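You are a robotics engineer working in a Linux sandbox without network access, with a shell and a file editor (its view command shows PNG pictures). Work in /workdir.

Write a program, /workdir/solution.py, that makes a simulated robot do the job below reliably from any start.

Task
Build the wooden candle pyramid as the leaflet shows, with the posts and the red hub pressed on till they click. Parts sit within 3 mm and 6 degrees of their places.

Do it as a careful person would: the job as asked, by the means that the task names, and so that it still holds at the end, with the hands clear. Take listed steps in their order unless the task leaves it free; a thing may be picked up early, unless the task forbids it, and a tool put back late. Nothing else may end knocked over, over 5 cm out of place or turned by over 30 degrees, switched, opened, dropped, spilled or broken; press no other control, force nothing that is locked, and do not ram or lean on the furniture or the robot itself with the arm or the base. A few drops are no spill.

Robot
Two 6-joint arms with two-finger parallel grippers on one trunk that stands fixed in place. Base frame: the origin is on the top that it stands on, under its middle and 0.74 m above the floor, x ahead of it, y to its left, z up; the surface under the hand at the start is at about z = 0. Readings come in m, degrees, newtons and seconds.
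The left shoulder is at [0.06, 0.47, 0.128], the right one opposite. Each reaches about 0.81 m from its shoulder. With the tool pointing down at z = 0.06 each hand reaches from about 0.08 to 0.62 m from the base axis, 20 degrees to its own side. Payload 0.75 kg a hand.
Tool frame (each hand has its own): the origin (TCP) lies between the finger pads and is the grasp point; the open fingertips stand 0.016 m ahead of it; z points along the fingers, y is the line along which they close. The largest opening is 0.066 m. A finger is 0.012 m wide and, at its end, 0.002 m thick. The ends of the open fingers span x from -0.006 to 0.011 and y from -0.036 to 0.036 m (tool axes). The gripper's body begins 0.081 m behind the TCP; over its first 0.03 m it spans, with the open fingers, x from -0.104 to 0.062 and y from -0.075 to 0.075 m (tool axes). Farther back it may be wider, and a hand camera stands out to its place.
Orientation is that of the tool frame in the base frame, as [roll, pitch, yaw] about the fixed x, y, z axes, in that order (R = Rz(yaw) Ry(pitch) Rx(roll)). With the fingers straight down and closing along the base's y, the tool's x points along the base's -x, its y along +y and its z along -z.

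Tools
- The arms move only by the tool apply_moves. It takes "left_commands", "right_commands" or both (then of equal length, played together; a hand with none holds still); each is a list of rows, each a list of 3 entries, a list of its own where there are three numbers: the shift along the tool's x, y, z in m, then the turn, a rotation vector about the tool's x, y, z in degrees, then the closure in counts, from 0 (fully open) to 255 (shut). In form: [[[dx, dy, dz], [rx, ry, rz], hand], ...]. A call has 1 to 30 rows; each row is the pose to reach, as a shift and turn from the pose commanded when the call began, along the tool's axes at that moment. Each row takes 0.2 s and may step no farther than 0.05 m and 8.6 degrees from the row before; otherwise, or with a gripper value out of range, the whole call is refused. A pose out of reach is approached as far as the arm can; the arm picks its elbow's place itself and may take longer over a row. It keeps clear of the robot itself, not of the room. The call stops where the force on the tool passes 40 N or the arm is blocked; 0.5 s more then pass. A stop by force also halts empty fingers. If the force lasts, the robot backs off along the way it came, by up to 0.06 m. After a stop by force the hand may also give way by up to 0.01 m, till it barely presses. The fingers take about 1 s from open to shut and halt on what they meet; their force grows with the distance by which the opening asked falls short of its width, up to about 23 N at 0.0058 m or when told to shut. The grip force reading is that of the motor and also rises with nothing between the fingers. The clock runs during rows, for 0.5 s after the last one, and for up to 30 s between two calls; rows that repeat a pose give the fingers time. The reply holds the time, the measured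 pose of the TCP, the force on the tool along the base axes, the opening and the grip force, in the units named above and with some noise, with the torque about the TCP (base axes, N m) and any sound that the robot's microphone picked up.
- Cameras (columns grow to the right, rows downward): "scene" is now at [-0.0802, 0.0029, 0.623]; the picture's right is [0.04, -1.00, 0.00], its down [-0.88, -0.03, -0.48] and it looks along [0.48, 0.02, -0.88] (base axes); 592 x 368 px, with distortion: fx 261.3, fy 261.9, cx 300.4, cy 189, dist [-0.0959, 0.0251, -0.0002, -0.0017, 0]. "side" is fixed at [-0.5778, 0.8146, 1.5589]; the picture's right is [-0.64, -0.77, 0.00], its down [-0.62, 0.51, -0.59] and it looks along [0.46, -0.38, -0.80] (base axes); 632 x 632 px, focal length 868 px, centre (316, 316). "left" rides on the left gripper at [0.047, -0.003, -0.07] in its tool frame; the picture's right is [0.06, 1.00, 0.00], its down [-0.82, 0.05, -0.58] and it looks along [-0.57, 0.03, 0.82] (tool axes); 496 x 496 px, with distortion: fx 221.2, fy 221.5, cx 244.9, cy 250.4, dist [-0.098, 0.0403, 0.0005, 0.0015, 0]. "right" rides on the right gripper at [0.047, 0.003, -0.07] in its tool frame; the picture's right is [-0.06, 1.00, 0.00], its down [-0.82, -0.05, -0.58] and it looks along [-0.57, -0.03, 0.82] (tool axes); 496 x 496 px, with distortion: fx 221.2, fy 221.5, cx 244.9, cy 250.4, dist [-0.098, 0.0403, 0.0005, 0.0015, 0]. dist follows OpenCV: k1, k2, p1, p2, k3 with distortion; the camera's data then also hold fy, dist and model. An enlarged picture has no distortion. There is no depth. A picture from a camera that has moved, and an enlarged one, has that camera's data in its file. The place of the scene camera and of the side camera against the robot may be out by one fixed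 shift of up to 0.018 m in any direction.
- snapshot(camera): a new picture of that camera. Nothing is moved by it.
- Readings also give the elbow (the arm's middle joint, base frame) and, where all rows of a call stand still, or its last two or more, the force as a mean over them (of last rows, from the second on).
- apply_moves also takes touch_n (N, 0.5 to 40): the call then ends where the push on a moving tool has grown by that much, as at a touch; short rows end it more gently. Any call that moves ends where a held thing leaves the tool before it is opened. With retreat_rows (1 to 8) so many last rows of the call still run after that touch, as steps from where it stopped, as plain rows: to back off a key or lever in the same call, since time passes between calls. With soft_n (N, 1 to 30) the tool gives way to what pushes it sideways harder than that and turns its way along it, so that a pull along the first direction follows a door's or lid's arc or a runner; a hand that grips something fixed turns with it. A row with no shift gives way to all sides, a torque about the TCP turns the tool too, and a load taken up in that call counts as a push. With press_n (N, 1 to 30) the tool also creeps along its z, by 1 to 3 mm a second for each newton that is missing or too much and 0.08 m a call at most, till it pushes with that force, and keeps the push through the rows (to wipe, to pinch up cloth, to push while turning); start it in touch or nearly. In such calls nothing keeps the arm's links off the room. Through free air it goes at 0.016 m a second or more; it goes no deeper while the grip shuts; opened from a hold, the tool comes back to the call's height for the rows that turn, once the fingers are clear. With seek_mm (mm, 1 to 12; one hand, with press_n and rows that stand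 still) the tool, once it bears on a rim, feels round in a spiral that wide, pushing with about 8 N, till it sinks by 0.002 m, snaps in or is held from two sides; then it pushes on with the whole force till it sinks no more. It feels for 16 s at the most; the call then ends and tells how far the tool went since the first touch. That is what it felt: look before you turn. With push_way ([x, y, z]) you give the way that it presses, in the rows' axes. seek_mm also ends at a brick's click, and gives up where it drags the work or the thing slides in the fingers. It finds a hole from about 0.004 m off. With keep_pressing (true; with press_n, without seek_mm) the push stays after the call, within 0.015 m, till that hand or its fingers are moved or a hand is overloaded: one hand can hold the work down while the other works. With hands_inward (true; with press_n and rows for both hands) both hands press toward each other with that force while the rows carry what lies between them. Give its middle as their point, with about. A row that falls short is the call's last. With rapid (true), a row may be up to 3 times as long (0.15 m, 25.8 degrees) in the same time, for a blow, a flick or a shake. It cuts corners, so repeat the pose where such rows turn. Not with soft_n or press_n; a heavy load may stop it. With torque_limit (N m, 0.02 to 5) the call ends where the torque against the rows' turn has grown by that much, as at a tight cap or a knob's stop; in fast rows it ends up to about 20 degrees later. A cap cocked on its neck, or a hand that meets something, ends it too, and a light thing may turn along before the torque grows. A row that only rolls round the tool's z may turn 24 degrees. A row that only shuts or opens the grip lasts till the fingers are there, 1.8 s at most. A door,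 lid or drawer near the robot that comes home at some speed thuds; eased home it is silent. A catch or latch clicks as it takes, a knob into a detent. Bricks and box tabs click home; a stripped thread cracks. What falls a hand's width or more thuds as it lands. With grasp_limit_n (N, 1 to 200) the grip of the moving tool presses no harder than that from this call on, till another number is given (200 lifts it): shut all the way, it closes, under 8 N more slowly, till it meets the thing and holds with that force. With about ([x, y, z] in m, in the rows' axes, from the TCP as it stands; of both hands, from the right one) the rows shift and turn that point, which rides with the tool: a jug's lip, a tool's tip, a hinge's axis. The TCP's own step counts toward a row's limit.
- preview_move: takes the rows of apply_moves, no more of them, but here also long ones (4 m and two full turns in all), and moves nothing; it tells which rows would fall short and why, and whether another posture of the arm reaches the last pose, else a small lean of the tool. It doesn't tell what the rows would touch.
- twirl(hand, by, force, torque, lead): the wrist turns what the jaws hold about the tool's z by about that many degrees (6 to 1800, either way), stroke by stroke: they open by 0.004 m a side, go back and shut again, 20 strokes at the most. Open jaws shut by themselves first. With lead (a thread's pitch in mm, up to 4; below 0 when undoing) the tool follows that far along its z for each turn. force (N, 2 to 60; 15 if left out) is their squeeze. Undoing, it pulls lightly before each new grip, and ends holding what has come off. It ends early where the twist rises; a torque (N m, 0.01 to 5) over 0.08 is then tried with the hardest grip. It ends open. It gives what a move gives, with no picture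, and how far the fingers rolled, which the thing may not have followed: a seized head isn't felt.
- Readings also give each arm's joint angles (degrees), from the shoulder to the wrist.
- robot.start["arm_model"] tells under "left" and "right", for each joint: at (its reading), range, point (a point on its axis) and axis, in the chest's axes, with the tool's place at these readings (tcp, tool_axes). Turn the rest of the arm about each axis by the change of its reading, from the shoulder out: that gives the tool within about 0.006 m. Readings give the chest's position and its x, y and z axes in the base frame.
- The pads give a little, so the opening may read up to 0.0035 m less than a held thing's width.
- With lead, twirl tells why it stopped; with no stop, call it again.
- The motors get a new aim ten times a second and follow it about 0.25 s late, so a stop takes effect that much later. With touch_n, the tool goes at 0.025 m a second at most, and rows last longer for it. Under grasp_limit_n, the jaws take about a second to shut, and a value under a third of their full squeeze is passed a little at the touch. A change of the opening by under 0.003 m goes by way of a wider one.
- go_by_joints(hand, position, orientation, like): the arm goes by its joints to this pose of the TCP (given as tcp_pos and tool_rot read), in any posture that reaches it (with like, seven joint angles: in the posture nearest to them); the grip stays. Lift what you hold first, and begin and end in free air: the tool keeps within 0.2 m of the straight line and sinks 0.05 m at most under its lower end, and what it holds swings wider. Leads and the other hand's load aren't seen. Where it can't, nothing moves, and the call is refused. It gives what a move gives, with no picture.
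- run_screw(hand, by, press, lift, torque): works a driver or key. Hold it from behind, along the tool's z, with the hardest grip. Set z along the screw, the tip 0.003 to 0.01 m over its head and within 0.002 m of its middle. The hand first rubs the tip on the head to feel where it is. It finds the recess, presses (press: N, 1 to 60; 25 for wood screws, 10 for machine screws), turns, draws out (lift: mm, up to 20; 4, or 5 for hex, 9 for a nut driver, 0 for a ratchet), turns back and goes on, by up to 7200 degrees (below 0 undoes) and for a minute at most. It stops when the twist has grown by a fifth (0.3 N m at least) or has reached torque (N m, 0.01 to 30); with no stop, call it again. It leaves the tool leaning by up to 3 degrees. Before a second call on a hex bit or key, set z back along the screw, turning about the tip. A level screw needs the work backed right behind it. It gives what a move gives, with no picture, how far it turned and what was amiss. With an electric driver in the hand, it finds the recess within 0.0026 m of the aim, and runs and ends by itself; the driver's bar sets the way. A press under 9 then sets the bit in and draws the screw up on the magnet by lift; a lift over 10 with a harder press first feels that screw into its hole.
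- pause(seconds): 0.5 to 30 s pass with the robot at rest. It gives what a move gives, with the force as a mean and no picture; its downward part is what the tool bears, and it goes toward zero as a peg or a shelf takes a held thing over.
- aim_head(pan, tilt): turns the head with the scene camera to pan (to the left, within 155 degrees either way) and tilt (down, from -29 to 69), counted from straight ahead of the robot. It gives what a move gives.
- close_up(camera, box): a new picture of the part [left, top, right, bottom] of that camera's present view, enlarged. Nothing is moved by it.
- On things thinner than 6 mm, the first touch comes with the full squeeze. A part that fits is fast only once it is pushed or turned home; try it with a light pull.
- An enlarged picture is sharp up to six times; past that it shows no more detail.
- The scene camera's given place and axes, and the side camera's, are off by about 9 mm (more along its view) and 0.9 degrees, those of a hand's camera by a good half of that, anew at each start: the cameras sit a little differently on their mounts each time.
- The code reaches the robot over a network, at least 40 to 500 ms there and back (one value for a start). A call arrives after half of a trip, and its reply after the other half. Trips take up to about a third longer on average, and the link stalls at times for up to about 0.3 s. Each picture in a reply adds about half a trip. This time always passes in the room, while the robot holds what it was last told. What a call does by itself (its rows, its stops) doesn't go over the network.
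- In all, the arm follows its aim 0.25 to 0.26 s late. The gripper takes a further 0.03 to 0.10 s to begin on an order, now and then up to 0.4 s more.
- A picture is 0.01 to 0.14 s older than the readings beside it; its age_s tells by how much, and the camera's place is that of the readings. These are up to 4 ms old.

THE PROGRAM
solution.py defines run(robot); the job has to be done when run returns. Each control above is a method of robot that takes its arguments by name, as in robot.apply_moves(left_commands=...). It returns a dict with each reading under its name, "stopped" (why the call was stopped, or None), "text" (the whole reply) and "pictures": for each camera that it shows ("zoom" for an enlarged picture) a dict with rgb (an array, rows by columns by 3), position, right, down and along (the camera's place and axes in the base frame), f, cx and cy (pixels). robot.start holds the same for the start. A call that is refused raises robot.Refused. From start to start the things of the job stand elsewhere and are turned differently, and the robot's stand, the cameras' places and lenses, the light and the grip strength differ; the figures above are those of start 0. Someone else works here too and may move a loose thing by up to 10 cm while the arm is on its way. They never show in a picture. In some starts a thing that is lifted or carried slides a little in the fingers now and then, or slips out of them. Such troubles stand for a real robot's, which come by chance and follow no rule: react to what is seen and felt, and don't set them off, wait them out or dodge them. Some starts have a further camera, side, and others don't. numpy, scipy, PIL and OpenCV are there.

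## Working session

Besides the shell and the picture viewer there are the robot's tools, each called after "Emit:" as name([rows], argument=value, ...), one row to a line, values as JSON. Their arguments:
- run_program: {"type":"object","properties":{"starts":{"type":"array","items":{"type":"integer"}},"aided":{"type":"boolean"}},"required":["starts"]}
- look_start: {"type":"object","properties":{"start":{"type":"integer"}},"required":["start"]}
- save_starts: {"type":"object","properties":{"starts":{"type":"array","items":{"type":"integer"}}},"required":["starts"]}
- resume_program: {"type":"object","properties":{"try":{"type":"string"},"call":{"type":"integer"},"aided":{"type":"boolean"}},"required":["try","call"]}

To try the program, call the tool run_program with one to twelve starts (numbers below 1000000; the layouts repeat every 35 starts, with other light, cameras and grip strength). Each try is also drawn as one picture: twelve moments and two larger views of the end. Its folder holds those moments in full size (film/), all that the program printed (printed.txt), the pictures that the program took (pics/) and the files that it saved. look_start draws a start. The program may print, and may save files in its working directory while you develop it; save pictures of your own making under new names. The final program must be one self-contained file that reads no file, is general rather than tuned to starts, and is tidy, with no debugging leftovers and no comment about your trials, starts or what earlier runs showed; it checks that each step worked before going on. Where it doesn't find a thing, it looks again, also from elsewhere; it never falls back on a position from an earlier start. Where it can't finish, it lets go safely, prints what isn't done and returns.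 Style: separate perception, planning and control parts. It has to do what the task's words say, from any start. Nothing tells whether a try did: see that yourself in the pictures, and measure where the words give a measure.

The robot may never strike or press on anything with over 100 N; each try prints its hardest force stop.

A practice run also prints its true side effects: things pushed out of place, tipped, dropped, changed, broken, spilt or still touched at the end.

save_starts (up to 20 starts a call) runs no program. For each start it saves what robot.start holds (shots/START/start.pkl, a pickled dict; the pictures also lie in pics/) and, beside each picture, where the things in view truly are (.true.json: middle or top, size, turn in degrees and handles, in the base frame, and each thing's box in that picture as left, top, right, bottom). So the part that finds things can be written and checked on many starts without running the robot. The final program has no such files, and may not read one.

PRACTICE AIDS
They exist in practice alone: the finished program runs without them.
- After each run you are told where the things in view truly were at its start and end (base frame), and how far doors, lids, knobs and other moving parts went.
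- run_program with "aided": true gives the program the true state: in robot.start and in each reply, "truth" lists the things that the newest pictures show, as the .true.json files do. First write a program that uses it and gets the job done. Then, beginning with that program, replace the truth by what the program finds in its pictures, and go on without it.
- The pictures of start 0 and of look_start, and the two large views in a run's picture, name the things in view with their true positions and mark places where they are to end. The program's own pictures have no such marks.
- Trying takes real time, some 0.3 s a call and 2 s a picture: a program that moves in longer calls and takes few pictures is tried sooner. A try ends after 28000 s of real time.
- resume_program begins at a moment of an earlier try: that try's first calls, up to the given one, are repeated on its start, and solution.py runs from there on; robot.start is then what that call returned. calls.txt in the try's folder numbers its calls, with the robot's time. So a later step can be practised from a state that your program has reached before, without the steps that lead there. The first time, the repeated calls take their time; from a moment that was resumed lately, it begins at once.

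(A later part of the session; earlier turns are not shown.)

```bash
cd /workdir; cat src/d_vision.py | sed -n 60,207p
```

```text
    def project(self, points):
        return points[..., :2] / np.maximum(points[..., 2:], 1e-3) * self.focal + self.centre

    def rays(self, pixels):
        return unit(np.c_[(pixels - self.centre) / self.focal, np.ones(len(pixels))])

    def holds(self, pixels, margin=3):
        return ((pixels >= margin) & (pixels < self.size - 1 - margin)).all(-1)

    def like(self, material, pixels):
        column, row = np.moveaxis(np.clip(np.rint(pixels), 0, self.size - 1).astype(int), -1, 0)
        return self.looks[material, row, column]


def cast_all(bodies, rays):
    """Distance, material, normal and index of the first of the (solid, frame) pairs on each ray."""
    count = len(rays)
    far, material, normal, which = np.full(count, np.inf), np.full(count, TABLE), np.zeros((count, 3)), np.full(count, -1)
    for index, (solid, frame) in enumerate(bodies):
        middle, radius = solid.bounds()
        middle = carry(frame, middle)
        near = np.flatnonzero(middle @ middle - np.maximum(rays @ middle, 0) ** 2 < radius ** 2)
        if len(near):
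            reach, stuff, facing = solid.cast(inverse(frame)[:3, 3], rays[near] @ frame[:3, :3])
            first = reach < far[near]
            near = near[first]
            far[near], material[near], normal[near], which[near] = reach[first], stuff[first], facing[first], index
    return far, material, normal, which


class Outline:
    """Points on the visible edges of a solid in one view, with the material on either side."""

    def __init__(self, view, solid, frame, others=(), count=260):
        self.view = view
        eye = inverse(frame)[:3, 3]
        scale = norm(carry(frame, solid.bounds()[0])) / view.focal
        points, tangents = solid.contours(eye, max(2.5 * scale, solid.bounds()[1] / 45))
        keep = view.holds(view.project(carry(frame, points)))
        points, tangents = points[keep], tangents[keep]
        keep = solid.cast(eye, unit(points - eye))[0] > np.linalg.norm(points - eye, axis=1) - 0.6
        points, tangents = points[keep], tangents[keep]
        seen = carry(frame, points)
        pixels = view.project(seen)
        along = unit(view.project(carry(frame, points + 0.1 * tangents)) - pixels)
        normals = np.c_[-along[:, 1], along[:, 0]]
        bodies = [(solid, frame), *others]
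        back, front = (cast_all(bodies, view.rays(pixels + side * normals)) for side in (-0.8, 0.8))
        distance = np.linalg.norm(seen, axis=1)
        hidden = np.zeros(len(points), bool)
        for side in (-3, 3) if len(others) else ():
            far, material = cast_all(others, view.rays(pixels + side * normals))[:2]
            hidden |= (far < distance - 1.5) | ((material == GRIPPER) & (far < distance + 12))
        with np.errstate(invalid='ignore'):
            step = np.abs(back[0] - front[0]) > 5
        crease = (back[2] * front[2]).sum(1) < 0.45
        shows = (back[1] != front[1]) | ((step | crease) & (back[1] != GRIPPER))
        keep = np.flatnonzero(shows & ~hidden & ((back[3] == 0) | (front[3] == 0)))
        keep = keep[np.linspace(0, len(keep) - 1, min(count, len(keep))).astype(int)]
        self.points, self.pixels, self.normals = points[keep], pixels[keep], normals[keep]
        self.sides = np.c_[back[1][keep], front[1][keep]]
        self.own = np.c_[back[3][keep] == 0, front[3][keep] == 0]
        self.plain = self.sides[:, 0] == self.sides[:, 1]
        self.frame, self.scale = frame, scale

    def search(self, reach, choices=4):
        """Finds the likeliest picture edges across each point."""
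        view, steps = self.view, np.arange(-reach - 3, reach + 4)
        line = self.pixels[:, None] + self.normals[:, None] * steps[:, None]
        along = np.c_[self.normals[:, 1], -self.normals[:, 0]][:, None]
        colour = sum(cv2.remap(view.colour, (line + along * aside).astype(np.float32), None, cv2.INTER_LINEAR,
                               borderMode=cv2.BORDER_REPLICATE) for aside in (-1.5, 0, 1.5)) / 3
        slope = np.linalg.norm((colour[:, 2:] - colour[:, :-2]) * (0.6, 1, 1), axis=2)
        before, peak, after = slope[:, 1:-3], slope[:, 2:-2], slope[:, 3:-1]
        offset = steps[3:-3] + np.clip(0.5 * (before - after) / np.minimum(before - 2 * peak + after, -1e-6), -0.5, 0.5)
        score = ((peak >= before) & (peak > after) & (peak > 1.2)) * peak / (peak + 4)
        length = 2 * reach + 1
        for side, starts in enumerate(((0, 1, 2), (4, 5, 6))):
            mine, theirs = (view.like(self.sides[:, k, None], line) for k in (side, 1 - side))
            near = np.max([mine[:, k:k + length] for k in starts], axis=0)
            alien = 1 - np.min([theirs[:, k:k + length] for k in starts], axis=0)
            score = score * np.where(self.own[:, side, None], 0.1 + 0.9 * near, 0.15 + 0.85 * np.maximum(near, 0.6 * alien))
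        lighter = colour[:, 5:-1, 0] - colour[:, 1:-5, 0]
        gloomy = np.isin(self.sides, (HOLE, BLACK, GRIPPER)).astype(int)
        score = score * np.where(lighter * (gloomy[:, :1] - gloomy[:, 1:]) < 0, 0.2, 1)
        score = score * np.where(self.plain, 0.5, 1)[:, None]
        best = np.argsort(-score / (1 + (offset / reach) ** 2), axis=1)[:, :choices]
        self.offsets, self.scores = np.take_along_axis(offset, best, 1), np.take_along_axis(score, best, 1)
        return self

    def misses(self, frame, blur):
        """Each point's distance from its best edge, that edge's score, and how a step moves the point."""
        seen = carry(frame, self.points)
        gaps = self.offsets - ((self.view.project(seen) - self.pixels) * self.normals).sum(1)[:, None]
        best = (self.scores / (1 + (gaps / blur) ** 2)).argmax(1)[:, None]
        gain = self.view.focal / seen[:, 2:]
        push = (gain * np.c_[self.normals, -(self.normals * seen[:, :2]).sum(1) / seen[:, 2]]) @ frame[:3, :3]
        return (np.take_along_axis(gaps, best, 1)[:, 0], np.take_along_axis(self.scores, best, 1)[:, 0],
                np.c_[push, np.radians(np.cross(self.points, push))])

    def scan(self, offsets, width):
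        """How well the colours on both sides of the outline agree with each shift (camera frame)."""
        use = np.flatnonzero(~self.plain)
        use = use[::max(1, len(use) // 70)]
        if len(use) < 6:
            return np.zeros(len(offsets))
        pixels = self.view.project(carry(self.frame, self.points[use]) + offsets[:, None])
        agree = 1
        for side, sign in enumerate((-1, 1)):
            probe = pixels + sign * width * self.normals[use]
            mine, theirs = (self.view.like(self.sides[use, k], probe) for k in (side, 1 - side))
            agree = agree * np.where(self.own[use, side], mine, np.maximum(mine, 0.6 * (1 - theirs)))
        return (agree * self.view.holds(pixels)).mean(1)


class Fit:
    """A solid's frame in the camera, refined on its edges from a start and a Gaussian prior."""

    ROUNDS = ((12, (8, 5, 3)), (6, (3, 2, 1.5)), (3, (1.2, 0.9, 0.9)))

    def __init__(self, sights, prior, spread, start=None, rounds=ROUNDS):
        self.frame = prior if start is None else start
        self.support, self.count, self.surprise = 0.0, 0, 0.0
        stiffness = np.linalg.inv(spread)
        for reach, blurs in rounds:
            outlines = [Outline(view, solid, self.frame, others) for view, solid, others in sights]
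            self.outlines = outlines = [line.search(reach) for line in outlines if len(line.points) >= 8]
            if not outlines:
                self.support = 0.0
                return
            for blur in blurs:
                gap, score, slopes = map(np.concatenate, zip(*(line.misses(self.frame, blur) for line in outlines)))
                weight = score / (1 + (gap / blur) ** 2) ** 2 * min(1, 30 / len(gap))
                self.information, pull = slopes.T @ (slopes * weight[:, None]), slopes.T @ (weight * gap)
                step = np.linalg.solve(self.information + stiffness, pull + stiffness @ difference(self.frame, prior))
                self.frame, self.pull = nudge(self.frame, step), pull - self.information @ step
        worth = np.where(np.concatenate([line.plain for line in outlines]), 0.3, 1)
        found = np.minimum(score / worth.clip(0.5) / 0.35, 1) / (1 + (gap / 1.3) ** 4)
        self.support, self.count = float(found @ worth / worth.sum()), float(worth.sum())
        step = difference(prior, self.frame)
        self.surprise = float(np.sqrt(step @ stiffness @ step))

    def merit(self):
        return self.support * self.count / (self.count + 10) - 0.002 * self.surprise ** 2

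    def trusted(self):
        return self.support > 0.5 and self.count >= 14 and self.surprise < 7
```

```bash
cd /workdir; wc -l src/*.py; cat src/m_control.py
```

```text
   122 src/a_geometry.py
   149 src/b_solids.py
   199 src/c_parts.py
   207 src/d_vision.py
    71 src/e_arm.py
   218 src/f_belief.py
   191 src/g_eyes.py
   242 src/h_survey.py
   155 src/j_space.py
   356 src/k_plan.py
   189 src/m_control.py
   241 src/n_skills.py
   171 src/o_job.py
  2511 total


# ======================================================================================
# Control: the link to the robot, and the hands
# ======================================================================================

class Setback(Exception):
    """A step did not go as planned."""


class Rig:
    """Every call goes through here, so that the belief follows the readings."""

    def __init__(self, robot):
        self.robot, self.belief, self.reading, self.clicks = robot, Belief(), robot.start, 0
        self.hands = {name: Hand(self, name) for name in SIDES}
        picture = robot.start['pictures']['scene']
        mast = Body(self.belief).put(None, np.eye(4), (8, 8, 8, 0.1, 0.1, 0.1))
        self.head = Camera(self.belief, 'scene', picture).put(mast, np.eye(4), (6, 6, 9, 1, 1, 1))
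        self.head.link = camera_frame(picture)

    def call(self, name, **arguments):
        try:
            reply = getattr(self.robot, name)(**arguments)
        except self.robot.Refused as refusal:
            raise Setback(f'{name} was refused: {refusal}') from refusal
        self.clicks += any(sound in reply['text'] for sound in ('heard: snap', 'heard: click'))
        if 'left_tcp_pos' in reply:
            self.reading = reply
            for hand in self.hands.values():
                hand.follow(hand.read_pose())
        return reply


class Hand(Body):
    """One gripper. Poses given to it are true ones; it allows for offsets, sag and friction."""

    FULL_GAP = 66
    WANDER = (0.5, 0.5, 0.5, 0.2, 0.2, 0.2)
    RUN_UP = np.array([0, 0.8, 0.8, 0, 0, 0])

    def __init__(self, rig, name):
        super().__init__(rig.belief)
        self.rig, self.name, self.kinematics = rig, name, Kinematics(SIDES[name])
        self.parking = np.array([-8.0 * SIDES[name], -8, 72, 0, 100, 0])
        self.arm = Linkage(rig.belief, self.kinematics)
        self.put(self.arm, np.eye(4), self.WANDER)
        self.link = shift(0.9, 0.2, 0.9)
        self.follow(self.read_pose())
        picture = rig.reading['pictures'][name]
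        self.camera = Camera(rig.belief, name, picture).put(self, np.eye(4), (5, 5, 5, 0.5, 0.5, 0.5))
        self.camera.link = inverse(self.read_pose()) @ camera_frame(picture)
        self.drag, self.learnt = np.zeros(6), np.zeros((2, 6))
        self.order, self.adrift, self.closure, self.load = self.read_pose(), True, 0, None

    def read(self, what):
        return np.array(self.rig.reading[f'{self.name}_{what}'], float)

    def read_pose(self):
        return pose(Rotation.from_euler('xyz', self.read('tool_rot'), degrees=True).as_matrix(), 1000 * self.read('tcp_pos'))

    @property
    def gap(self):
        return round(1000 * float(self.read('finger_gap')), 1)

    @property
    def opening(self):
        """The gap that was last asked for."""
        return self.FULL_GAP * (1 - self.closure / 255)

    def follow(self, read_pose):
        joints = self.kinematics.solve(read_pose, False)
        self.fade(np.exp(-max(np.abs(joints - self.arm.joints).max() - 0.2, 0) / 25), self.WANDER)
        self.arm.joints = joints

    def joints(self):
        """The posture in which an ideal arm would hold the tool where this one does."""
        return self.kinematics.solve(self.world(), False)

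    def shapes(self):
        tool = self.world()
        frames = self.kinematics.frames(self.arm.joints + self.arm.offsets)
        return [(make_fingers(round(2 * self.gap) / 2), tool), (PALM, tool), *zip(LINKS, frames)]

    def take_over(self):
        """If the commanded pose is only roughly known, sets it anew where the hand is. Only in free air."""
        if self.adrift:
            order = self.kinematics.forward(self.arm.joints - self.lag(self.arm.joints))
            with contextlib.suppress(Setback):
                self.rig.call('go_by_joints', hand=self.name, position=list(order[:3, 3] / 1000),
                              orientation=list(Rotation.from_matrix(order[:3, :3]).as_euler('xyz', degrees=True)),
                              like=list(self.read('joint angles')))
                self.order, self.adrift = order, False

    def send(self, orders):
        """Plays commanded poses, as the motors read them."""
        for first in range(0, len(orders), 30):
            steps = [difference(self.order, order) for order in orders[first:first + 30]]
            rows = [[list(step[:3] / 1000), list(step[3:]), self.closure] for step in steps]
            reply = self.rig.call('apply_moves', **{f'{self.name}_commands': rows})
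            self.order = orders[first + len(rows) - 1]
            trouble = reply['stopped'] or next((key for key in reply if 'out of reach' in key), None)
            if trouble:
                self.order, self.adrift = self.read_pose(), True
                raise Setback(trouble)

    def lag(self, joints):
        """How far from its aim each joint rests, through sag and the friction of its last motion."""
        lever = norm((carry(self.kinematics.forward(joints), -110 * Z) - self.kinematics.shoulder)[:2]) / 1000
        sag, friction = np.array([(0, 2.2 * lever, 0.47, 0, 0.1, 0), (0.12, 0.2 + 1.25 * lever, 0.52, 0.16, 0.16, 0.17)])
        return sag - friction * self.drag + (self.learnt * (1 + np.outer((1, -1), self.drag)) / 2).sum(0)

    def motor_joints(self, tool):
        """What the joints read when the true tool is at this pose."""
        return self.kinematics.solve(tool @ inverse(self.link @ self.frame), False) - self.arm.offsets

    def lead(self, postures):
        """The aims that bring the joints through these readings."""
        aims = []
        for last, joints in zip([self.arm.joints] + postures, postures):
            self.drag = np.clip(self.drag + (joints - last) / 0.12, -1, 1)
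            aims.append(joints - self.lag(joints))
        return aims

    def play(self, aims):
        orders = [self.order]
        for aim in aims:
            step = difference(orders[-1], self.kinematics.forward(aim))
            count = int(max(norm(step[:3]) / 48, norm(step[3:]) / 8.3)) + 1
            orders += [nudge(orders[-1], step * (k + 1) / count) for k in range(count)]
        self.send(orders[1:])

    def move(self, postures, rate=0.3, keep=False):
        """Goes through these postures in free air, and learns from where it comes to rest.

        The joints marked in keep return to the aims that they have, so that friction holds them."""
        aim, drag = self.kinematics.solve(self.order, False), self.drag
        aims = [np.where(keep, aim + joints - postures[-1], new) for joints, new in zip(postures, self.lead(postures))]
        self.drag = np.where(keep, drag, self.drag)
        self.play(aims + aims[-1:])
        miss = np.where(keep | self.adrift, 0, np.clip(self.arm.joints - postures[-1], -1, 1))
        self.learnt = self.learnt + rate * miss * (np.outer((1, -1), self.drag) > 0.5)

    def approach(self, tool, way, keep=False):
        """Comes to the pose along this way, with a run-up that takes up the big joints' friction."""
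        goal = self.motor_joints(tool)
        change = goal - self.motor_joints(moved(tool, -way))
        start = goal - np.where(change < -0.3 * self.RUN_UP, -1, 1) * np.maximum(np.abs(change), self.RUN_UP)
        self.move([start, start, goal], 0.4, keep)

    def stroke(self, way, stride=5):
        """Shifts the command straight on, perhaps into contact; joints with no part in it stay put."""
        now = self.world()
        lead = self.kinematics.solve(self.order, False) - self.motor_joints(now)
        shares = np.linspace(0, 1, int(norm(way) / stride) + 2)[1:]
        aims = [lead + self.motor_joints(moved(now, way * share)) for share in shares]
        self.play(aims + aims[-1:])

    def line(self, tool, stride):
        start = self.world()
        step = difference(start, tool)
        count = int(max(norm(step[:3]), 4 * norm(step[3:])) / stride) + 1
        return [nudge(start, step * (k + 1) / count) for k in range(count)]

    def glide(self, tool, stride=12):
        self.move([self.motor_joints(step) for step in self.line(tool, stride)])

    def travel(self, postures):
        """Follows a route, easing in and out of each leg."""
        self.take_over()
        tools, last = [], self.joints()
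        for joints in postures:
            count = int(max(joint_travel(joints - last) / 30, np.abs(joints - last).max() / 6)) + 2
            shares = np.arange(1, count + 1) / count
            tools += [self.kinematics.forward(last + (joints - last) * share)
                      for share in shares - 0.06 * np.sin(2 * np.pi * shares)]
            last = joints
        self.move([self.motor_joints(tool) for tool in tools], 0.15)
        self.take_over()

    def set_gap(self, gap):
        closure = int(np.clip(round(255 * (1 - gap / self.FULL_GAP)), 0, 255))
        if closure != self.closure:
            self.closure = closure
            self.send([self.order] * (2 + int(abs(gap - self.gap) / 12)))

    def relax(self):
        """Takes the push off the tool."""
        self.play(self.lead([self.arm.joints]) * 2)
```

```bash
cd /workdir; cat src/n_skills.py
```

```text
# ======================================================================================
# Control: the skills. Each checks its outcome and raises a Setback if it is not as planned.
# ======================================================================================

class Worker:
    # Doubts about a part in the hand, as shifts and turns of the tool.
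    GRASPED, CARRIED, SLID = (1.2, 1, 1.2, 2, 3, 2), (0.3, 0.1, 0.3, 0.2, 0.6, 0.2), (3, 1, 3, 3, 7, 3)
    BUMPED, LET_GO = (0.8, 0.3, 0.8, 1, 3.5, 1), (1.5, 1.5, 3, 3, 3, 3)
    SIDEWAYS_JOINTS = np.array([1, 0, 0, 1, 0, 1], bool)
    # Where to aim, along and across the arm, on each try at a seat.
    ASIDES = ((-0.2, 0), (-0.9, 0), (0.5, 0), (-0.3, 0.8), (-0.3, -0.8), (1.3, 0), (-1.5, 0.6), (-1.2, -0.8))

    def __init__(self, rig, scene, eyes, survey, planner):
        self.rig, self.scene, self.eyes, self.survey, self.planner = rig, scene, eyes, survey, planner

    # ---- Getting about

    def travel(self, hand, joints, margin=14):
        route = self.planner.roadway(hand).route(hand.joints(), joints, margin)
        if route is None:
            raise Setback(f'the {hand.name} arm has no free way')
        hand.travel(route)
        if hand.load:
            hand.load.loosen(self.CARRIED, np.eye(4))

    def go(self, hand, tool, margin=14):
        self.travel(hand, hand.kinematics.solve(tool, False), margin)

    def park(self, *hands):
        for hand in hands:
            if np.abs(hand.joints() - hand.parking).max() > 8:
                self.travel(hand, hand.parking)

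    def back_off(self, hand):
        """After a setback: finds out whether the load is still there, and draws back into free air."""
        if hand.load:
            hand.relax()
            if hand.gap < 3:
                self.scene.forget(hand.load)
                hand.load = None
            elif seat := self.scene.seat_of(hand.load):
                self.leave(hand, seat)
        for way in [Z] * 3 if hand.load else [-hand.world()[:3, 2]] * 2:
            if self.planner.roadway(hand).room(hand.joints()) < 8:
                with contextlib.suppress(Setback):
                    hand.glide(moved(hand.world(), 25 * way), 8)

    # ---- Taking a part

    def reach_for(self, move):
        """Brings the open fingers round the part, looking at it twice on the way."""
        hand, part = move.hand, move.part
        planned = part.world() @ move.hold
        hand.set_gap(min(move.grip.gap, hand.opening))
        self.go(hand, planned @ shift(z=-STAND_OFF))
        hand.set_gap(move.grip.gap)
        if not self.eyes.look(hand.camera, part):
            self.scene.forget(part)
            self.survey.search(hand.camera, self.survey.overview(hand.camera))
            raise Setback(f'the {part.kind.name} is not where it was')
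        tool = part.world() @ move.hold
        if self.planner.space(hand, move.grip.gap, part, leeway=2).room_along(tool, -STAND_OFF * tool[:3, 2]) < 0:
            raise Setback(f'there is no room to take the {part.kind.name} this way')
        if norm(difference(planned, tool)) > 8:
            self.go(hand, tool @ shift(z=-STAND_OFF))
        hand.approach(tool @ shift(z=-18), 14 * tool[:3, 2])
        self.eyes.look(hand.camera, part)
        goal = (part.world() @ move.hold)[:3, 3]
        for _ in range(2):
            if norm(goal - hand.world()[:3, 3]) > 2.5:
                hand.stroke(goal - hand.world()[:3, 3])
        if norm(goal - hand.world()[:3, 3]) > 6:
            self.withdraw(hand)
            raise Setback(f'the fingers did not get round the {part.kind.name}')

    def pick(self, move):
        hand, part = move.hand, move.part
        self.reach_for(move)
        hand.set_gap(0)
        if hand.gap < 3:
            self.scene.forget(part)
            hand.set_gap(move.grip.gap)
            raise Setback(f'the fingers missed the {part.kind.name}')
        hand.load = part.put(hand, inverse(hand.world()) @ part.world(), self.GRASPED, np.eye(4))
        part.slack = (self.SLID, np.eye(4))
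        hand.glide(moved(hand.world(), Z * LIFT), 8)
        self.check_load(hand, self.eyes.frame(hand.camera, [part]), squarings(part.kind, move.hold))

    def check_load(self, hand, view, changes=(np.eye(4),)):
        part = hand.load
        further = [change @ slide for change in changes for slide in slides(part.frame @ change)]
        if hand.gap < 3 or not any(self.eyes.measure(hand.camera, view, part, some) for some in (changes, further)):
            raise Setback(f'the {part.kind.name} is not in the hand as it should be')

    # ---- Fitting it

    def watch(self, hand, seat, afresh=False):
        """Measures the load and what it is to go onto in one picture; afresh, if that may have been disturbed."""
        base = self.scene.one(BASE)
        if afresh:
            base.loosen((0.5, 0.5, 0, 0, 0, 0.3))
            self.scene.right_rotor()
        view = self.eyes.frame(hand.camera, [hand.load, seat.parent])
        self.check_load(hand, view)
        if seat.kind is HUB:
            self.eyes.measure(hand.camera, view, base)
        measure = self.eyes.measure_turning if afresh and seat.parent is not base else self.eyes.measure
        if not measure(hand.camera, view, seat.parent):
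            raise Setback(f'the {seat.parent.kind.name} is not where it was')

    def watch_from_aside(self, hand, seat):
        shaft = self.scene.all(TURNTABLE) if seat.kind is CROSSBAR else []
        self.eyes.glance(self.rig.head, [seat.parent, hand.load, *shaft])

    def goal(self, hand, seat, offset):
        """The load's frame at this offset from its seat. Over the shaft, the crossbar goes by the shaft's tip."""
        if seat.kind is CROSSBAR and offset[2] > rim_height(CROSSBAR):
            offset = offset + (carry(self.scene.one(TURNTABLE).world(), Z * SHAFT_TOP) - seat.world()[:3, 3]) * (1, 1, 0)
        return moved(seat.nearest(hand.load.world()), offset)

    def miss(self, hand, seat, offset=0 * Z):
        """How the load lies against its goal: shifts and turns, along and across the arm and up."""
        part, goal, axes = hand.load.world(), self.goal(hand, seat, offset), rot(Z * hand.arm.joints[0])
        return np.r_[(part[:3, 3] - goal[:3, 3]) @ axes, rotvec(part @ inverse(goal)) @ axes]

    def line_up(self, hand, seat, offset, run_up):
        """Approaches the place just over the seat again and again, till the load is in line."""
        keep = False
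        for attempt, aim in enumerate(np.linspace(0.5, 1.2, 15)):
            hand.approach(self.goal(hand, seat, offset) @ inverse(hand.load.frame), -run_up * Z, keep)
            if attempt == 0:
                self.watch(hand, seat)
                self.watch_from_aside(hand, seat)
            along, across, up, roll, pitch, yaw = np.abs(self.miss(hand, seat, offset))
            sideways = across < aim and roll < 1.5 and yaw < (aim if seat.kind is CROSSBAR else 1.5)
            if sideways and along < 1.2 * aim and pitch < 1.5 and up < 3:
                break
            keep = self.SIDEWAYS_JOINTS & sideways

    def enter(self, hand, seat, rim, run_up=14):
        """Lowers the load past the rim. Where it bears on the rim, it looks again and tries a little to the side."""
        held = hand.load.frame
        for aside in self.ASIDES:
            self.line_up(hand, seat, rot(Z * hand.arm.joints[0]) @ (*aside, rim + 4.5), run_up)
            hand.stroke(-Z * (self.miss(hand, seat)[2] - rim + 6))
            if self.miss(hand, seat)[2] < rim - 3.3:
                return
            hand.glide(moved(hand.world(), Z * run_up), 5)
            hand.load.loosen(self.BUMPED, shift(z=FINGER_TIP / 2))
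            self.watch(hand, seat, True)
            if norm(difference(held, hand.load.frame)[3:]) > 10:
                raise Setback(f'the {seat.kind.name} has turned in the fingers')
        raise Setback(f'the {seat.kind.name} would not go in')

    def press_home(self, hand, seat):
        clicks = self.rig.clicks
        try:
            hand.stroke(-Z * (self.miss(hand, seat)[2] + 2))
            for _ in range(10 if HANDLING[seat.kind].clicks else 3):
                if self.rig.clicks > clicks or not HANDLING[seat.kind].clicks and self.miss(hand, seat)[2] < 1:
                    break
                hand.stroke(-3 * Z)
        finally:
            seat.clicked = self.rig.clicks > clicks

    def fit(self, hand, seat, frame):
        kind, height = seat.kind, rim_height(seat.kind)
        planned = frame @ inverse(hand.load.frame)
        self.go(hand, moved(planned, Z * (height + 27)))
        self.watch(hand, seat, True)
        self.survey.search_seats(hand.camera)
        if seat.part:
            raise Setback(f'there is a {kind.name} in that seat already')
        if norm(difference(planned, seat.nearest(frame) @ inverse(hand.load.frame))) > 15:
            raise Setback(f'the {kind.name} or its seat has shifted')
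        if kind is CROSSBAR:
            self.enter(hand, seat, height)
            hand.glide(moved(seat.nearest(frame), Z * 28) @ inverse(hand.load.frame), 6)
        self.enter(hand, seat, HANDLING[kind].rim, 10 if kind is CROSSBAR else 14)
        self.press_home(hand, seat)
        if not seat.clicked:
            self.watch(hand, seat)
        if not seat.clicked and not seat.holds(hand.load):
            raise Setback(f'the {kind.name} did not go home')
        self.leave(hand, seat)

    def set_down(self, hand, frame):
        """Puts the load on the table. If it is let go leaning, it has to be found again."""
        part = hand.load
        self.go(hand, moved(frame, Z * LIFT) @ inverse(part.frame))
        self.eyes.look(hand.camera, part)
        hand.approach(moved(frame, Z * 10) @ inverse(part.frame), -14 * Z)
        hand.stroke(-Z * (part.kind.lowest(part.world()) + 2.5), 4)
        if part.kind.leans(frame).min() < 3:
            return self.leave(hand)
        self.let_go(hand)
        self.scene.forget(part)
        return self.withdraw(hand)

    # ---- Letting go

    def let_go(self, hand, seat=None):
        part, gap = hand.load, self.planner.held_grip(hand, seat is not None).gap
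        hand.relax()
        part.put(None, seat.nearest(part.world()) if seat else part.world(), self.LET_GO)
        self.scene.settle(part, self.LET_GO)
        hand.load = None
        hand.set_gap(gap)

    def withdraw(self, hand):
        hand.glide(hand.world() @ shift(z=-STAND_OFF), 10)

    def leave(self, hand, seat=None):
        """Opens the fingers, draws back and looks whether the part has stayed."""
        part = hand.load
        self.let_go(hand, seat)
        if part.kind is VANE and self.scene.rides(part):
            self.swing(hand, part)
        self.look_back(hand, part)

    def crank(self, move):
        self.reach_for(move)
        self.swing(move.hand, move.part)
        self.look_back(move.hand, move.part)

    def swing(self, hand, part):
        """With the open fingers round a part on the rotor, brings the next free seat round."""
        tools = self.planner.swing(hand, moved(hand.world(), Z), part.kind)[1]
        if tools:
            before = hand.world()
            hand.move([hand.motor_joints(tool) for tool in tools], 0.15)
            self.scene.one(TURNTABLE).change(spin(rotvec(hand.world() @ inverse(before))[2]))

    def look_back(self, hand, part):
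        self.withdraw(hand)
        if not self.eyes.look(hand.camera, part):
            self.scene.forget(part)
            raise Setback(f'the {part.kind.name} did not stay where it was put')
        self.scene.settle(part, (0.5, 0.5, 0.5, 1, 1, 1))
```

```bash
cd /workdir; cat src/o_job.py; cat src/f_belief.py
```

```text
# ======================================================================================
# The job
# ======================================================================================

class Job:
    """Works through the leaflet, always from what is known now, and looks again after every setback."""

    MOST_MOVES, MOST_SETBACKS, MOST_STALLS, TILT = 160, 40, 4, 63

    def __init__(self, robot):
        self.rig = Rig(robot)
        self.scene = Scene(self.rig)
        self.eyes, self.planner = Eyes(self.rig, self.scene), Planner(self.scene)
        self.survey = Survey(self.rig, self.scene, self.eyes)
        self.worker = Worker(self.rig, self.scene, self.eyes, self.survey, self.planner)
        self.hands = list(self.rig.hands.values())
        self.move, self.intent, self.sought = None, None, set()
        self.setbacks, self.fumbles, self.stalls, self.upset, self.done = 0, 0, 0, False, False

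    # ---- Knowing where everything is

    def prepare(self):
        """Clears the view, finds everything, and brings the hands' cameras and the head's into agreement."""
        for hand in self.hands:
            hand.travel([hand.parking])
        self.rig.call('aim_head', pan=0, tilt=self.TILT)
        self.survey.map_table(self.survey.overview(self.rig.head))
        self.find_lost()
        base = self.scene.one(BASE)
        if not self.scene.known(base):
            raise Setback('the base is nowhere to be seen')
        for hand in self.hands:
            self.eyes.find_mount(hand)
            for turn in (45, 0, -45):
                tool = self.planner.outlook(hand, base.world()[:3, 3], turn)
                if tool is not None:
                    self.worker.go(hand, tool, 25)
                    self.eyes.look(hand.camera, base)
            self.worker.park(hand)
        self.survey.map_table(self.survey.overview(self.rig.head))

    def find_lost(self):
        """Looks with the head: into the seats, straight ahead, and if need be to both sides."""
        self.survey.search_seats(self.rig.head)
        if not self.survey.sweep(self.rig.head, self.survey.overview(self.rig.head)):
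            for pan in (35, -35):
                self.rig.call('aim_head', pan=pan, tilt=self.TILT)
                if self.survey.sweep(self.rig.head, self.survey.overview(self.rig.head)):
                    break
            self.rig.call('aim_head', pan=0, tilt=self.TILT)
        self.sought = set(self.scene.lost())

    def look_about(self, kind):
        """Looks with the hands, behind the pyramid and all over the table, till a part of this kind is found."""
        low, high = self.scene.table
        points = [base.world()[:3, 3] + X * 60 for base in self.scene.all(BASE)]
        points += list(low + (high - low) * grid((0.65, 0.3), (0.2, 0.5, 0.8), [0]))
        for hand in self.hands:
            for point in points:
                wanted = self.scene.free(kind) and not self.scene.loose(kind)
                tool = self.planner.outlook(hand, point, 0) if wanted else None
                if tool is not None:
                    self.worker.go(hand, tool, 25)
                    self.survey.search_seats(hand.camera)
                    self.survey.search(hand.camera, self.survey.overview(hand.camera))
            self.worker.park(hand)

    def take_stock(self, kind, thorough):
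        """Checks that all is where it was, and looks for what is not."""
        doubts = self.survey.doubts() + (self.scene.loose(kind) if thorough else [])
        if doubts or thorough or set(self.scene.lost()) - self.sought:
            self.worker.park(*self.hands)
            self.survey.recheck(doubts)
            if self.scene.lost():
                self.find_lost()
        self.sought &= set(self.scene.lost())
        if not self.scene.all(BASE):
            self.stall('the base is nowhere to be seen')

    # ---- Building

    def kind_due(self):
        return (self.scene.free() or self.scene.seats[::-1])[0].kind

    def stall(self, reason):
        self.stalls += 1
        raise Setback(reason)

    def take_next(self):
        if not self.scene.free():
            self.worker.park(*self.hands)
        self.take_stock(self.kind_due(), self.stalls > 0)
        if self.scene.free() and not self.scene.loose(self.kind_due()):
            self.look_about(self.kind_due())
        self.done, kind = not self.scene.free(), self.kind_due()
        if self.done:
            return
        self.planner.leeway = 1.5 * self.stalls
        self.move = move = self.planner.next_move(kind)
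        if move is None:
            self.stall(f'no {kind.name} can be brought to its place')
        self.worker.park(*(hand for hand in self.hands if hand is not move.hand))
        self.fumbles, self.stalls, self.intent = 0, 0, (move.hand, move.part.world() @ move.hold)
        if move.part.parent is None:
            self.worker.pick(move)
        else:
            self.worker.crank(move)

    def put_load(self, hand):
        if self.fumbles == 2 or not self.scene.all(BASE):
            self.take_stock(hand.load.kind, True)
        fitting = hand.load.kind is self.kind_due() and not self.move.grip.spare and self.fumbles < 4
        place = self.planner.seat_for(hand) if fitting else None
        if place:
            self.intent = (hand, place[1] @ inverse(hand.load.frame))
            self.worker.fit(hand, *place)
        else:
            self.put_aside(hand)

    def put_aside(self, hand):
        spot = self.planner.spot_for(hand, None if self.fumbles else self.move.spot)
        if spot is None:
            self.stall(f'there is no place to put the {hand.load.kind.name}')
        self.intent = (hand, spot @ inverse(hand.load.frame))
        self.worker.set_down(hand, spot)

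    def advance(self):
        loaded = [hand for hand in self.hands if hand.load]
        if loaded:
            self.put_load(loaded[0])
        else:
            self.take_next()

    def retire(self):
        """Leaves both hands empty and clear."""
        for hand in self.hands:
            if hand.load:
                self.put_aside(hand)
        self.worker.park(*self.hands)

    def attempt(self, action):
        """Runs the action, after backing off from the last setback; tells whether it went as planned."""
        self.intent = None
        try:
            for hand in self.hands if self.upset else ():
                self.worker.back_off(hand)
            self.upset = False
            action()
        except Setback as setback:
            print(f'Setback: {setback}')
            self.setbacks, self.fumbles, self.upset = self.setbacks + 1, self.fumbles + 1, True
            if self.intent:
                self.planner.taboos[self.intent[0]].append(self.intent[1])
        return not self.upset

    def run(self):
        if any(self.attempt(self.prepare) for _ in range(3)):
            for _ in range(self.MOST_MOVES):
                if self.done or self.setbacks >= self.MOST_SETBACKS or self.stalls >= self.MOST_STALLS:
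                    break
                self.attempt(self.advance)
        clear = any(self.attempt(self.retire) for _ in range(5))
        missing = collections.Counter(seat.kind.name for seat in self.scene.free())
        undone = [f'fitting {count} x {name}' for name, count in missing.items()] + ['clearing the hands'] * (not clear)
        print('Not done: ' + ', '.join(undone) if undone else 'The pyramid is built.')


def run(robot):
    Job(robot).run()


# ======================================================================================
# Perception: one joint belief about where the hands, the cameras and the things are
# ======================================================================================

class Body:
    """Anything with a pose. Its uncertain frame follows a known link from its parent."""

    def __init__(self, belief, kind=None):
        self.belief, self.kind = belief, kind
        self.parent, self.link, self.frame, self.slack = None, np.eye(4), np.eye(4), None
        self.slot = belief.enrol(self)

    def world(self):
        local = self.link @ self.frame
        return local if self.parent is None else self.parent.world() @ local

    def slopes(self):
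        """The step, in its own axes, that each unknown of the belief gives this body."""
        result = np.zeros((6, len(self.belief.spread)))
        if self.parent is not None:
            result = adjoint(inverse(self.link @ self.frame)) @ self.parent.slopes()
        result[:, self.slot] += np.eye(6)
        return result

    def correct(self, step):
        self.frame = nudge(self.frame, step)

    def put(self, parent, frame, doubt, about=None):
        """Forgets what was known and sets the body anew."""
        self.parent, self.frame = parent, frame
        self.belief.spread[self.slot, :] = self.belief.spread[:, self.slot] = 0
        self.loosen(doubt, about)
        return self

    def change(self, by):
        """Moves the body by a known shift and turn in its own axes."""
        steps, spread = adjoint(inverse(by)), self.belief.spread
        self.frame = self.frame @ by
        spread[self.slot, :] = steps @ spread[self.slot, :]
        spread[:, self.slot] = spread[:, self.slot] @ steps.T

    def loosen(self, doubt, about=None):
        """Adds doubt: shifts and turns in the frame `about`, by default the parent's axes at the body."""
        about = shift(*self.frame[:3, 3]) if about is None else about
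        steps = adjoint(inverse(self.frame) @ about) * doubt
        self.belief.spread[self.slot, self.slot] += steps @ steps.T

    def fade(self, keep, doubt):
        """Lets a passing error die away and a new one of the same size take its place."""
        self.frame = nudge(np.eye(4), keep * difference(np.eye(4), self.frame))
        self.belief.spread[self.slot, :] *= keep
        self.belief.spread[:, self.slot] *= keep
        self.belief.spread[self.slot, self.slot] += (1 - keep ** 2) * np.diag(np.square(doubt))


class Linkage(Body):
    """An arm's end. Its unknowns are the offsets of the joints from their readings."""

    def __init__(self, belief, kinematics):
        super().__init__(belief)
        self.kinematics, self.joints, self.offsets = kinematics, np.zeros(6), np.zeros(6)
        belief.spread[self.slot, self.slot] = np.diag(np.square([0.8, 0.6, 0.8, 2.5, 1.5, 2.5]))

    def world(self):
        return self.kinematics.forward(self.joints + self.offsets)

    def slopes(self):
        result = np.zeros((6, len(self.belief.spread)))
        result[:, self.slot] = self.kinematics.jacobian(self.joints + self.offsets)
        return result

    def correct(self, step):
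        self.offsets = self.offsets + step


class Belief:
    """A Kalman filter with six unknowns for each body."""

    MODEL_ERROR = np.diag(np.square([0.12, 0.12, 0.12, 0.12, 0.12, 0.12]))

    def __init__(self):
        self.bodies, self.spread = [], np.zeros((0, 0))

    def enrol(self, body):
        self.bodies.append(body)
        self.spread = np.pad(self.spread, (0, 6))
        return slice(len(self.spread) - 6, len(self.spread))

    def between(self, viewer, body):
        """The body's frame in the viewer's, its covariance, and its slopes."""
        frame = inverse(viewer.world()) @ body.world()
        slopes = body.slopes() - adjoint(inverse(frame)) @ viewer.slopes()
        return frame, slopes @ self.spread @ slopes.T, slopes

    def learn(self, viewer, body, seen, information, pull=np.zeros(6)):
        """Takes in a measurement: the body's frame as seen, and how firmly each step of it is held."""
        frame, spread, slopes = self.between(viewer, body)
        temper = np.linalg.inv(np.eye(6) + information @ self.MODEL_ERROR)
        information = temper @ information
        pull = temper @ pull + information @ difference(frame, seen)
        gain = self.spread @ slopes.T @ np.linalg.inv(np.eye(6) + information @ spread)
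        for other, step in zip(self.bodies, (gain @ pull).reshape(-1, 6)):
            other.correct(step)
        self.spread = self.spread - gain @ information @ slopes @ self.spread
        self.spread = (self.spread + self.spread.T) / 2


class Seat:
    """A place in the pyramid for one part."""

    def __init__(self, kind, parent, frame):
        self.kind, self.parent, self.frame = kind, parent, frame
        self.part, self.clicked = None, False

    def world(self):
        return self.parent.world() @ self.frame

    def nearest(self, frame):
        """Of the frames in which a part fills this seat, the one nearest to the given frame."""
        yaw = yaw_of(inverse(self.world()) @ frame)
        return self.world() @ spin(yaw - wrap(yaw, self.kind.period) if self.kind.period >= 180 else yaw)

    def takes(self, frame):
        """Whether a part at this frame sits in it."""
        step = difference(self.nearest(frame), frame)
        return norm(step[:3]) < 3 and norm(step[3:]) < 9

    def holds(self, part):
        """Whether this part is home in it."""
        return part.kind is self.kind and self.takes(part.world()) and (self.clicked or self.kind not in (POST, HUB))


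class Scene:
    """The kit, those of its things whose places are known, and what stands round them."""

    def __init__(self, rig):
        self.hands = rig.hands
        self.kit = [Body(rig.belief, kind) for kind in KINDS for _ in range(kind.count)]
        self.seats = [Seat(kind, self.one(parent), frame) for kind, parent, frames in STEPS for frame in frames]
        self.found, self.room, self.table = set(), [], None

    def known(self, thing):
        return thing in self.found and (thing.parent not in self.kit or self.known(thing.parent))

    @property
    def things(self):
        return [thing for thing in self.kit if self.known(thing)]

    def all(self, kind):
        return [thing for thing in self.things if thing.kind is kind]

    def one(self, kind):
        return next(thing for thing in self.kit if thing.kind is kind)

    def lost(self):
        return [thing for thing in self.kit if thing not in self.found]

    def loose(self, kind=None):
        return [thing for thing in self.things if thing.parent is None and kind in (None, thing.kind)]

    def free(self, kind=None):
        return [seat for seat in self.seats if seat.part is None and kind in (None, seat.kind)]

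    def rides(self, thing):
        """Whether it goes round with the rotor."""
        return thing.kind in RIDERS and thing.parent in self.kit

    def family(self, body):
        """The thing and all that is fitted to it."""
        return [body] + [member for thing in self.things if thing.parent is body for member in self.family(thing)]

    def pyramid(self):
        return [member for base in self.all(BASE) for member in self.family(base)]

    def seat_of(self, part):
        """The free seat in which the part is home, if any."""
        return next((seat for seat in self.free(part.kind) if seat.parent in self.pyramid() and seat.holds(part)), None)

    def settle(self, part, doubt):
        """Notes where a part has come to rest: home in a seat, or loose."""
        frame = part.world()
        for seat in self.seats:
            seat.part = None if seat.part is part else seat.part
        seat = self.seat_of(part)
        if seat:
            seat.part = part.put(seat.parent, inverse(seat.parent.world()) @ frame, doubt)
        elif part.parent is not None:
            part.put(None, frame, doubt)
        part.slack = ((3, 3, 4, 5, 5, 8) if seat else (6, 6, 3, 7, 7, 10), None)
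        return seat

    def right_rotor(self):
        """Left alone, the turntable rights itself on its pin; only its angle stays."""
        seat = self.seats[0]
        if seat.part:
            seat.part.put(seat.parent, seat.frame @ spin(yaw_of(seat.part.frame)), (0.35, 0.35, 0.25, 0.25, 0.25, 2))
            seat.part.slack = ((0.5, 0.5, 1.5, 4, 4, 8), None)

    def forget(self, thing):
        self.found.discard(thing)
        for seat in self.seats:
            seat.part = None if seat.part is thing else seat.part

    def is_on_table(self, point):
        return np.minimum(point - self.table[0], self.table[1] - point)[:2].min() > 35

    def shapes(self, *without):
        """The solids and frames of all but these things and hands."""
        shapes = [(thing.kind.solid, thing.world()) for thing in self.things if thing not in without]
        arms = [shape for hand in self.hands.values() if hand not in without for shape in hand.shapes()]
        return shapes + arms + [(STAND, np.eye(4))] + self.room

    def clearance(self, kind, frame, *without):
        """How far a thing put there would be from all else; below 0 it would overlap."""
        points = carry(frame, kind.cloud[::len(kind.cloud) // 200 + 1])
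        return min(solid.distance(carry(inverse(other), points)).min() for solid, other in self.shapes(*without))
```

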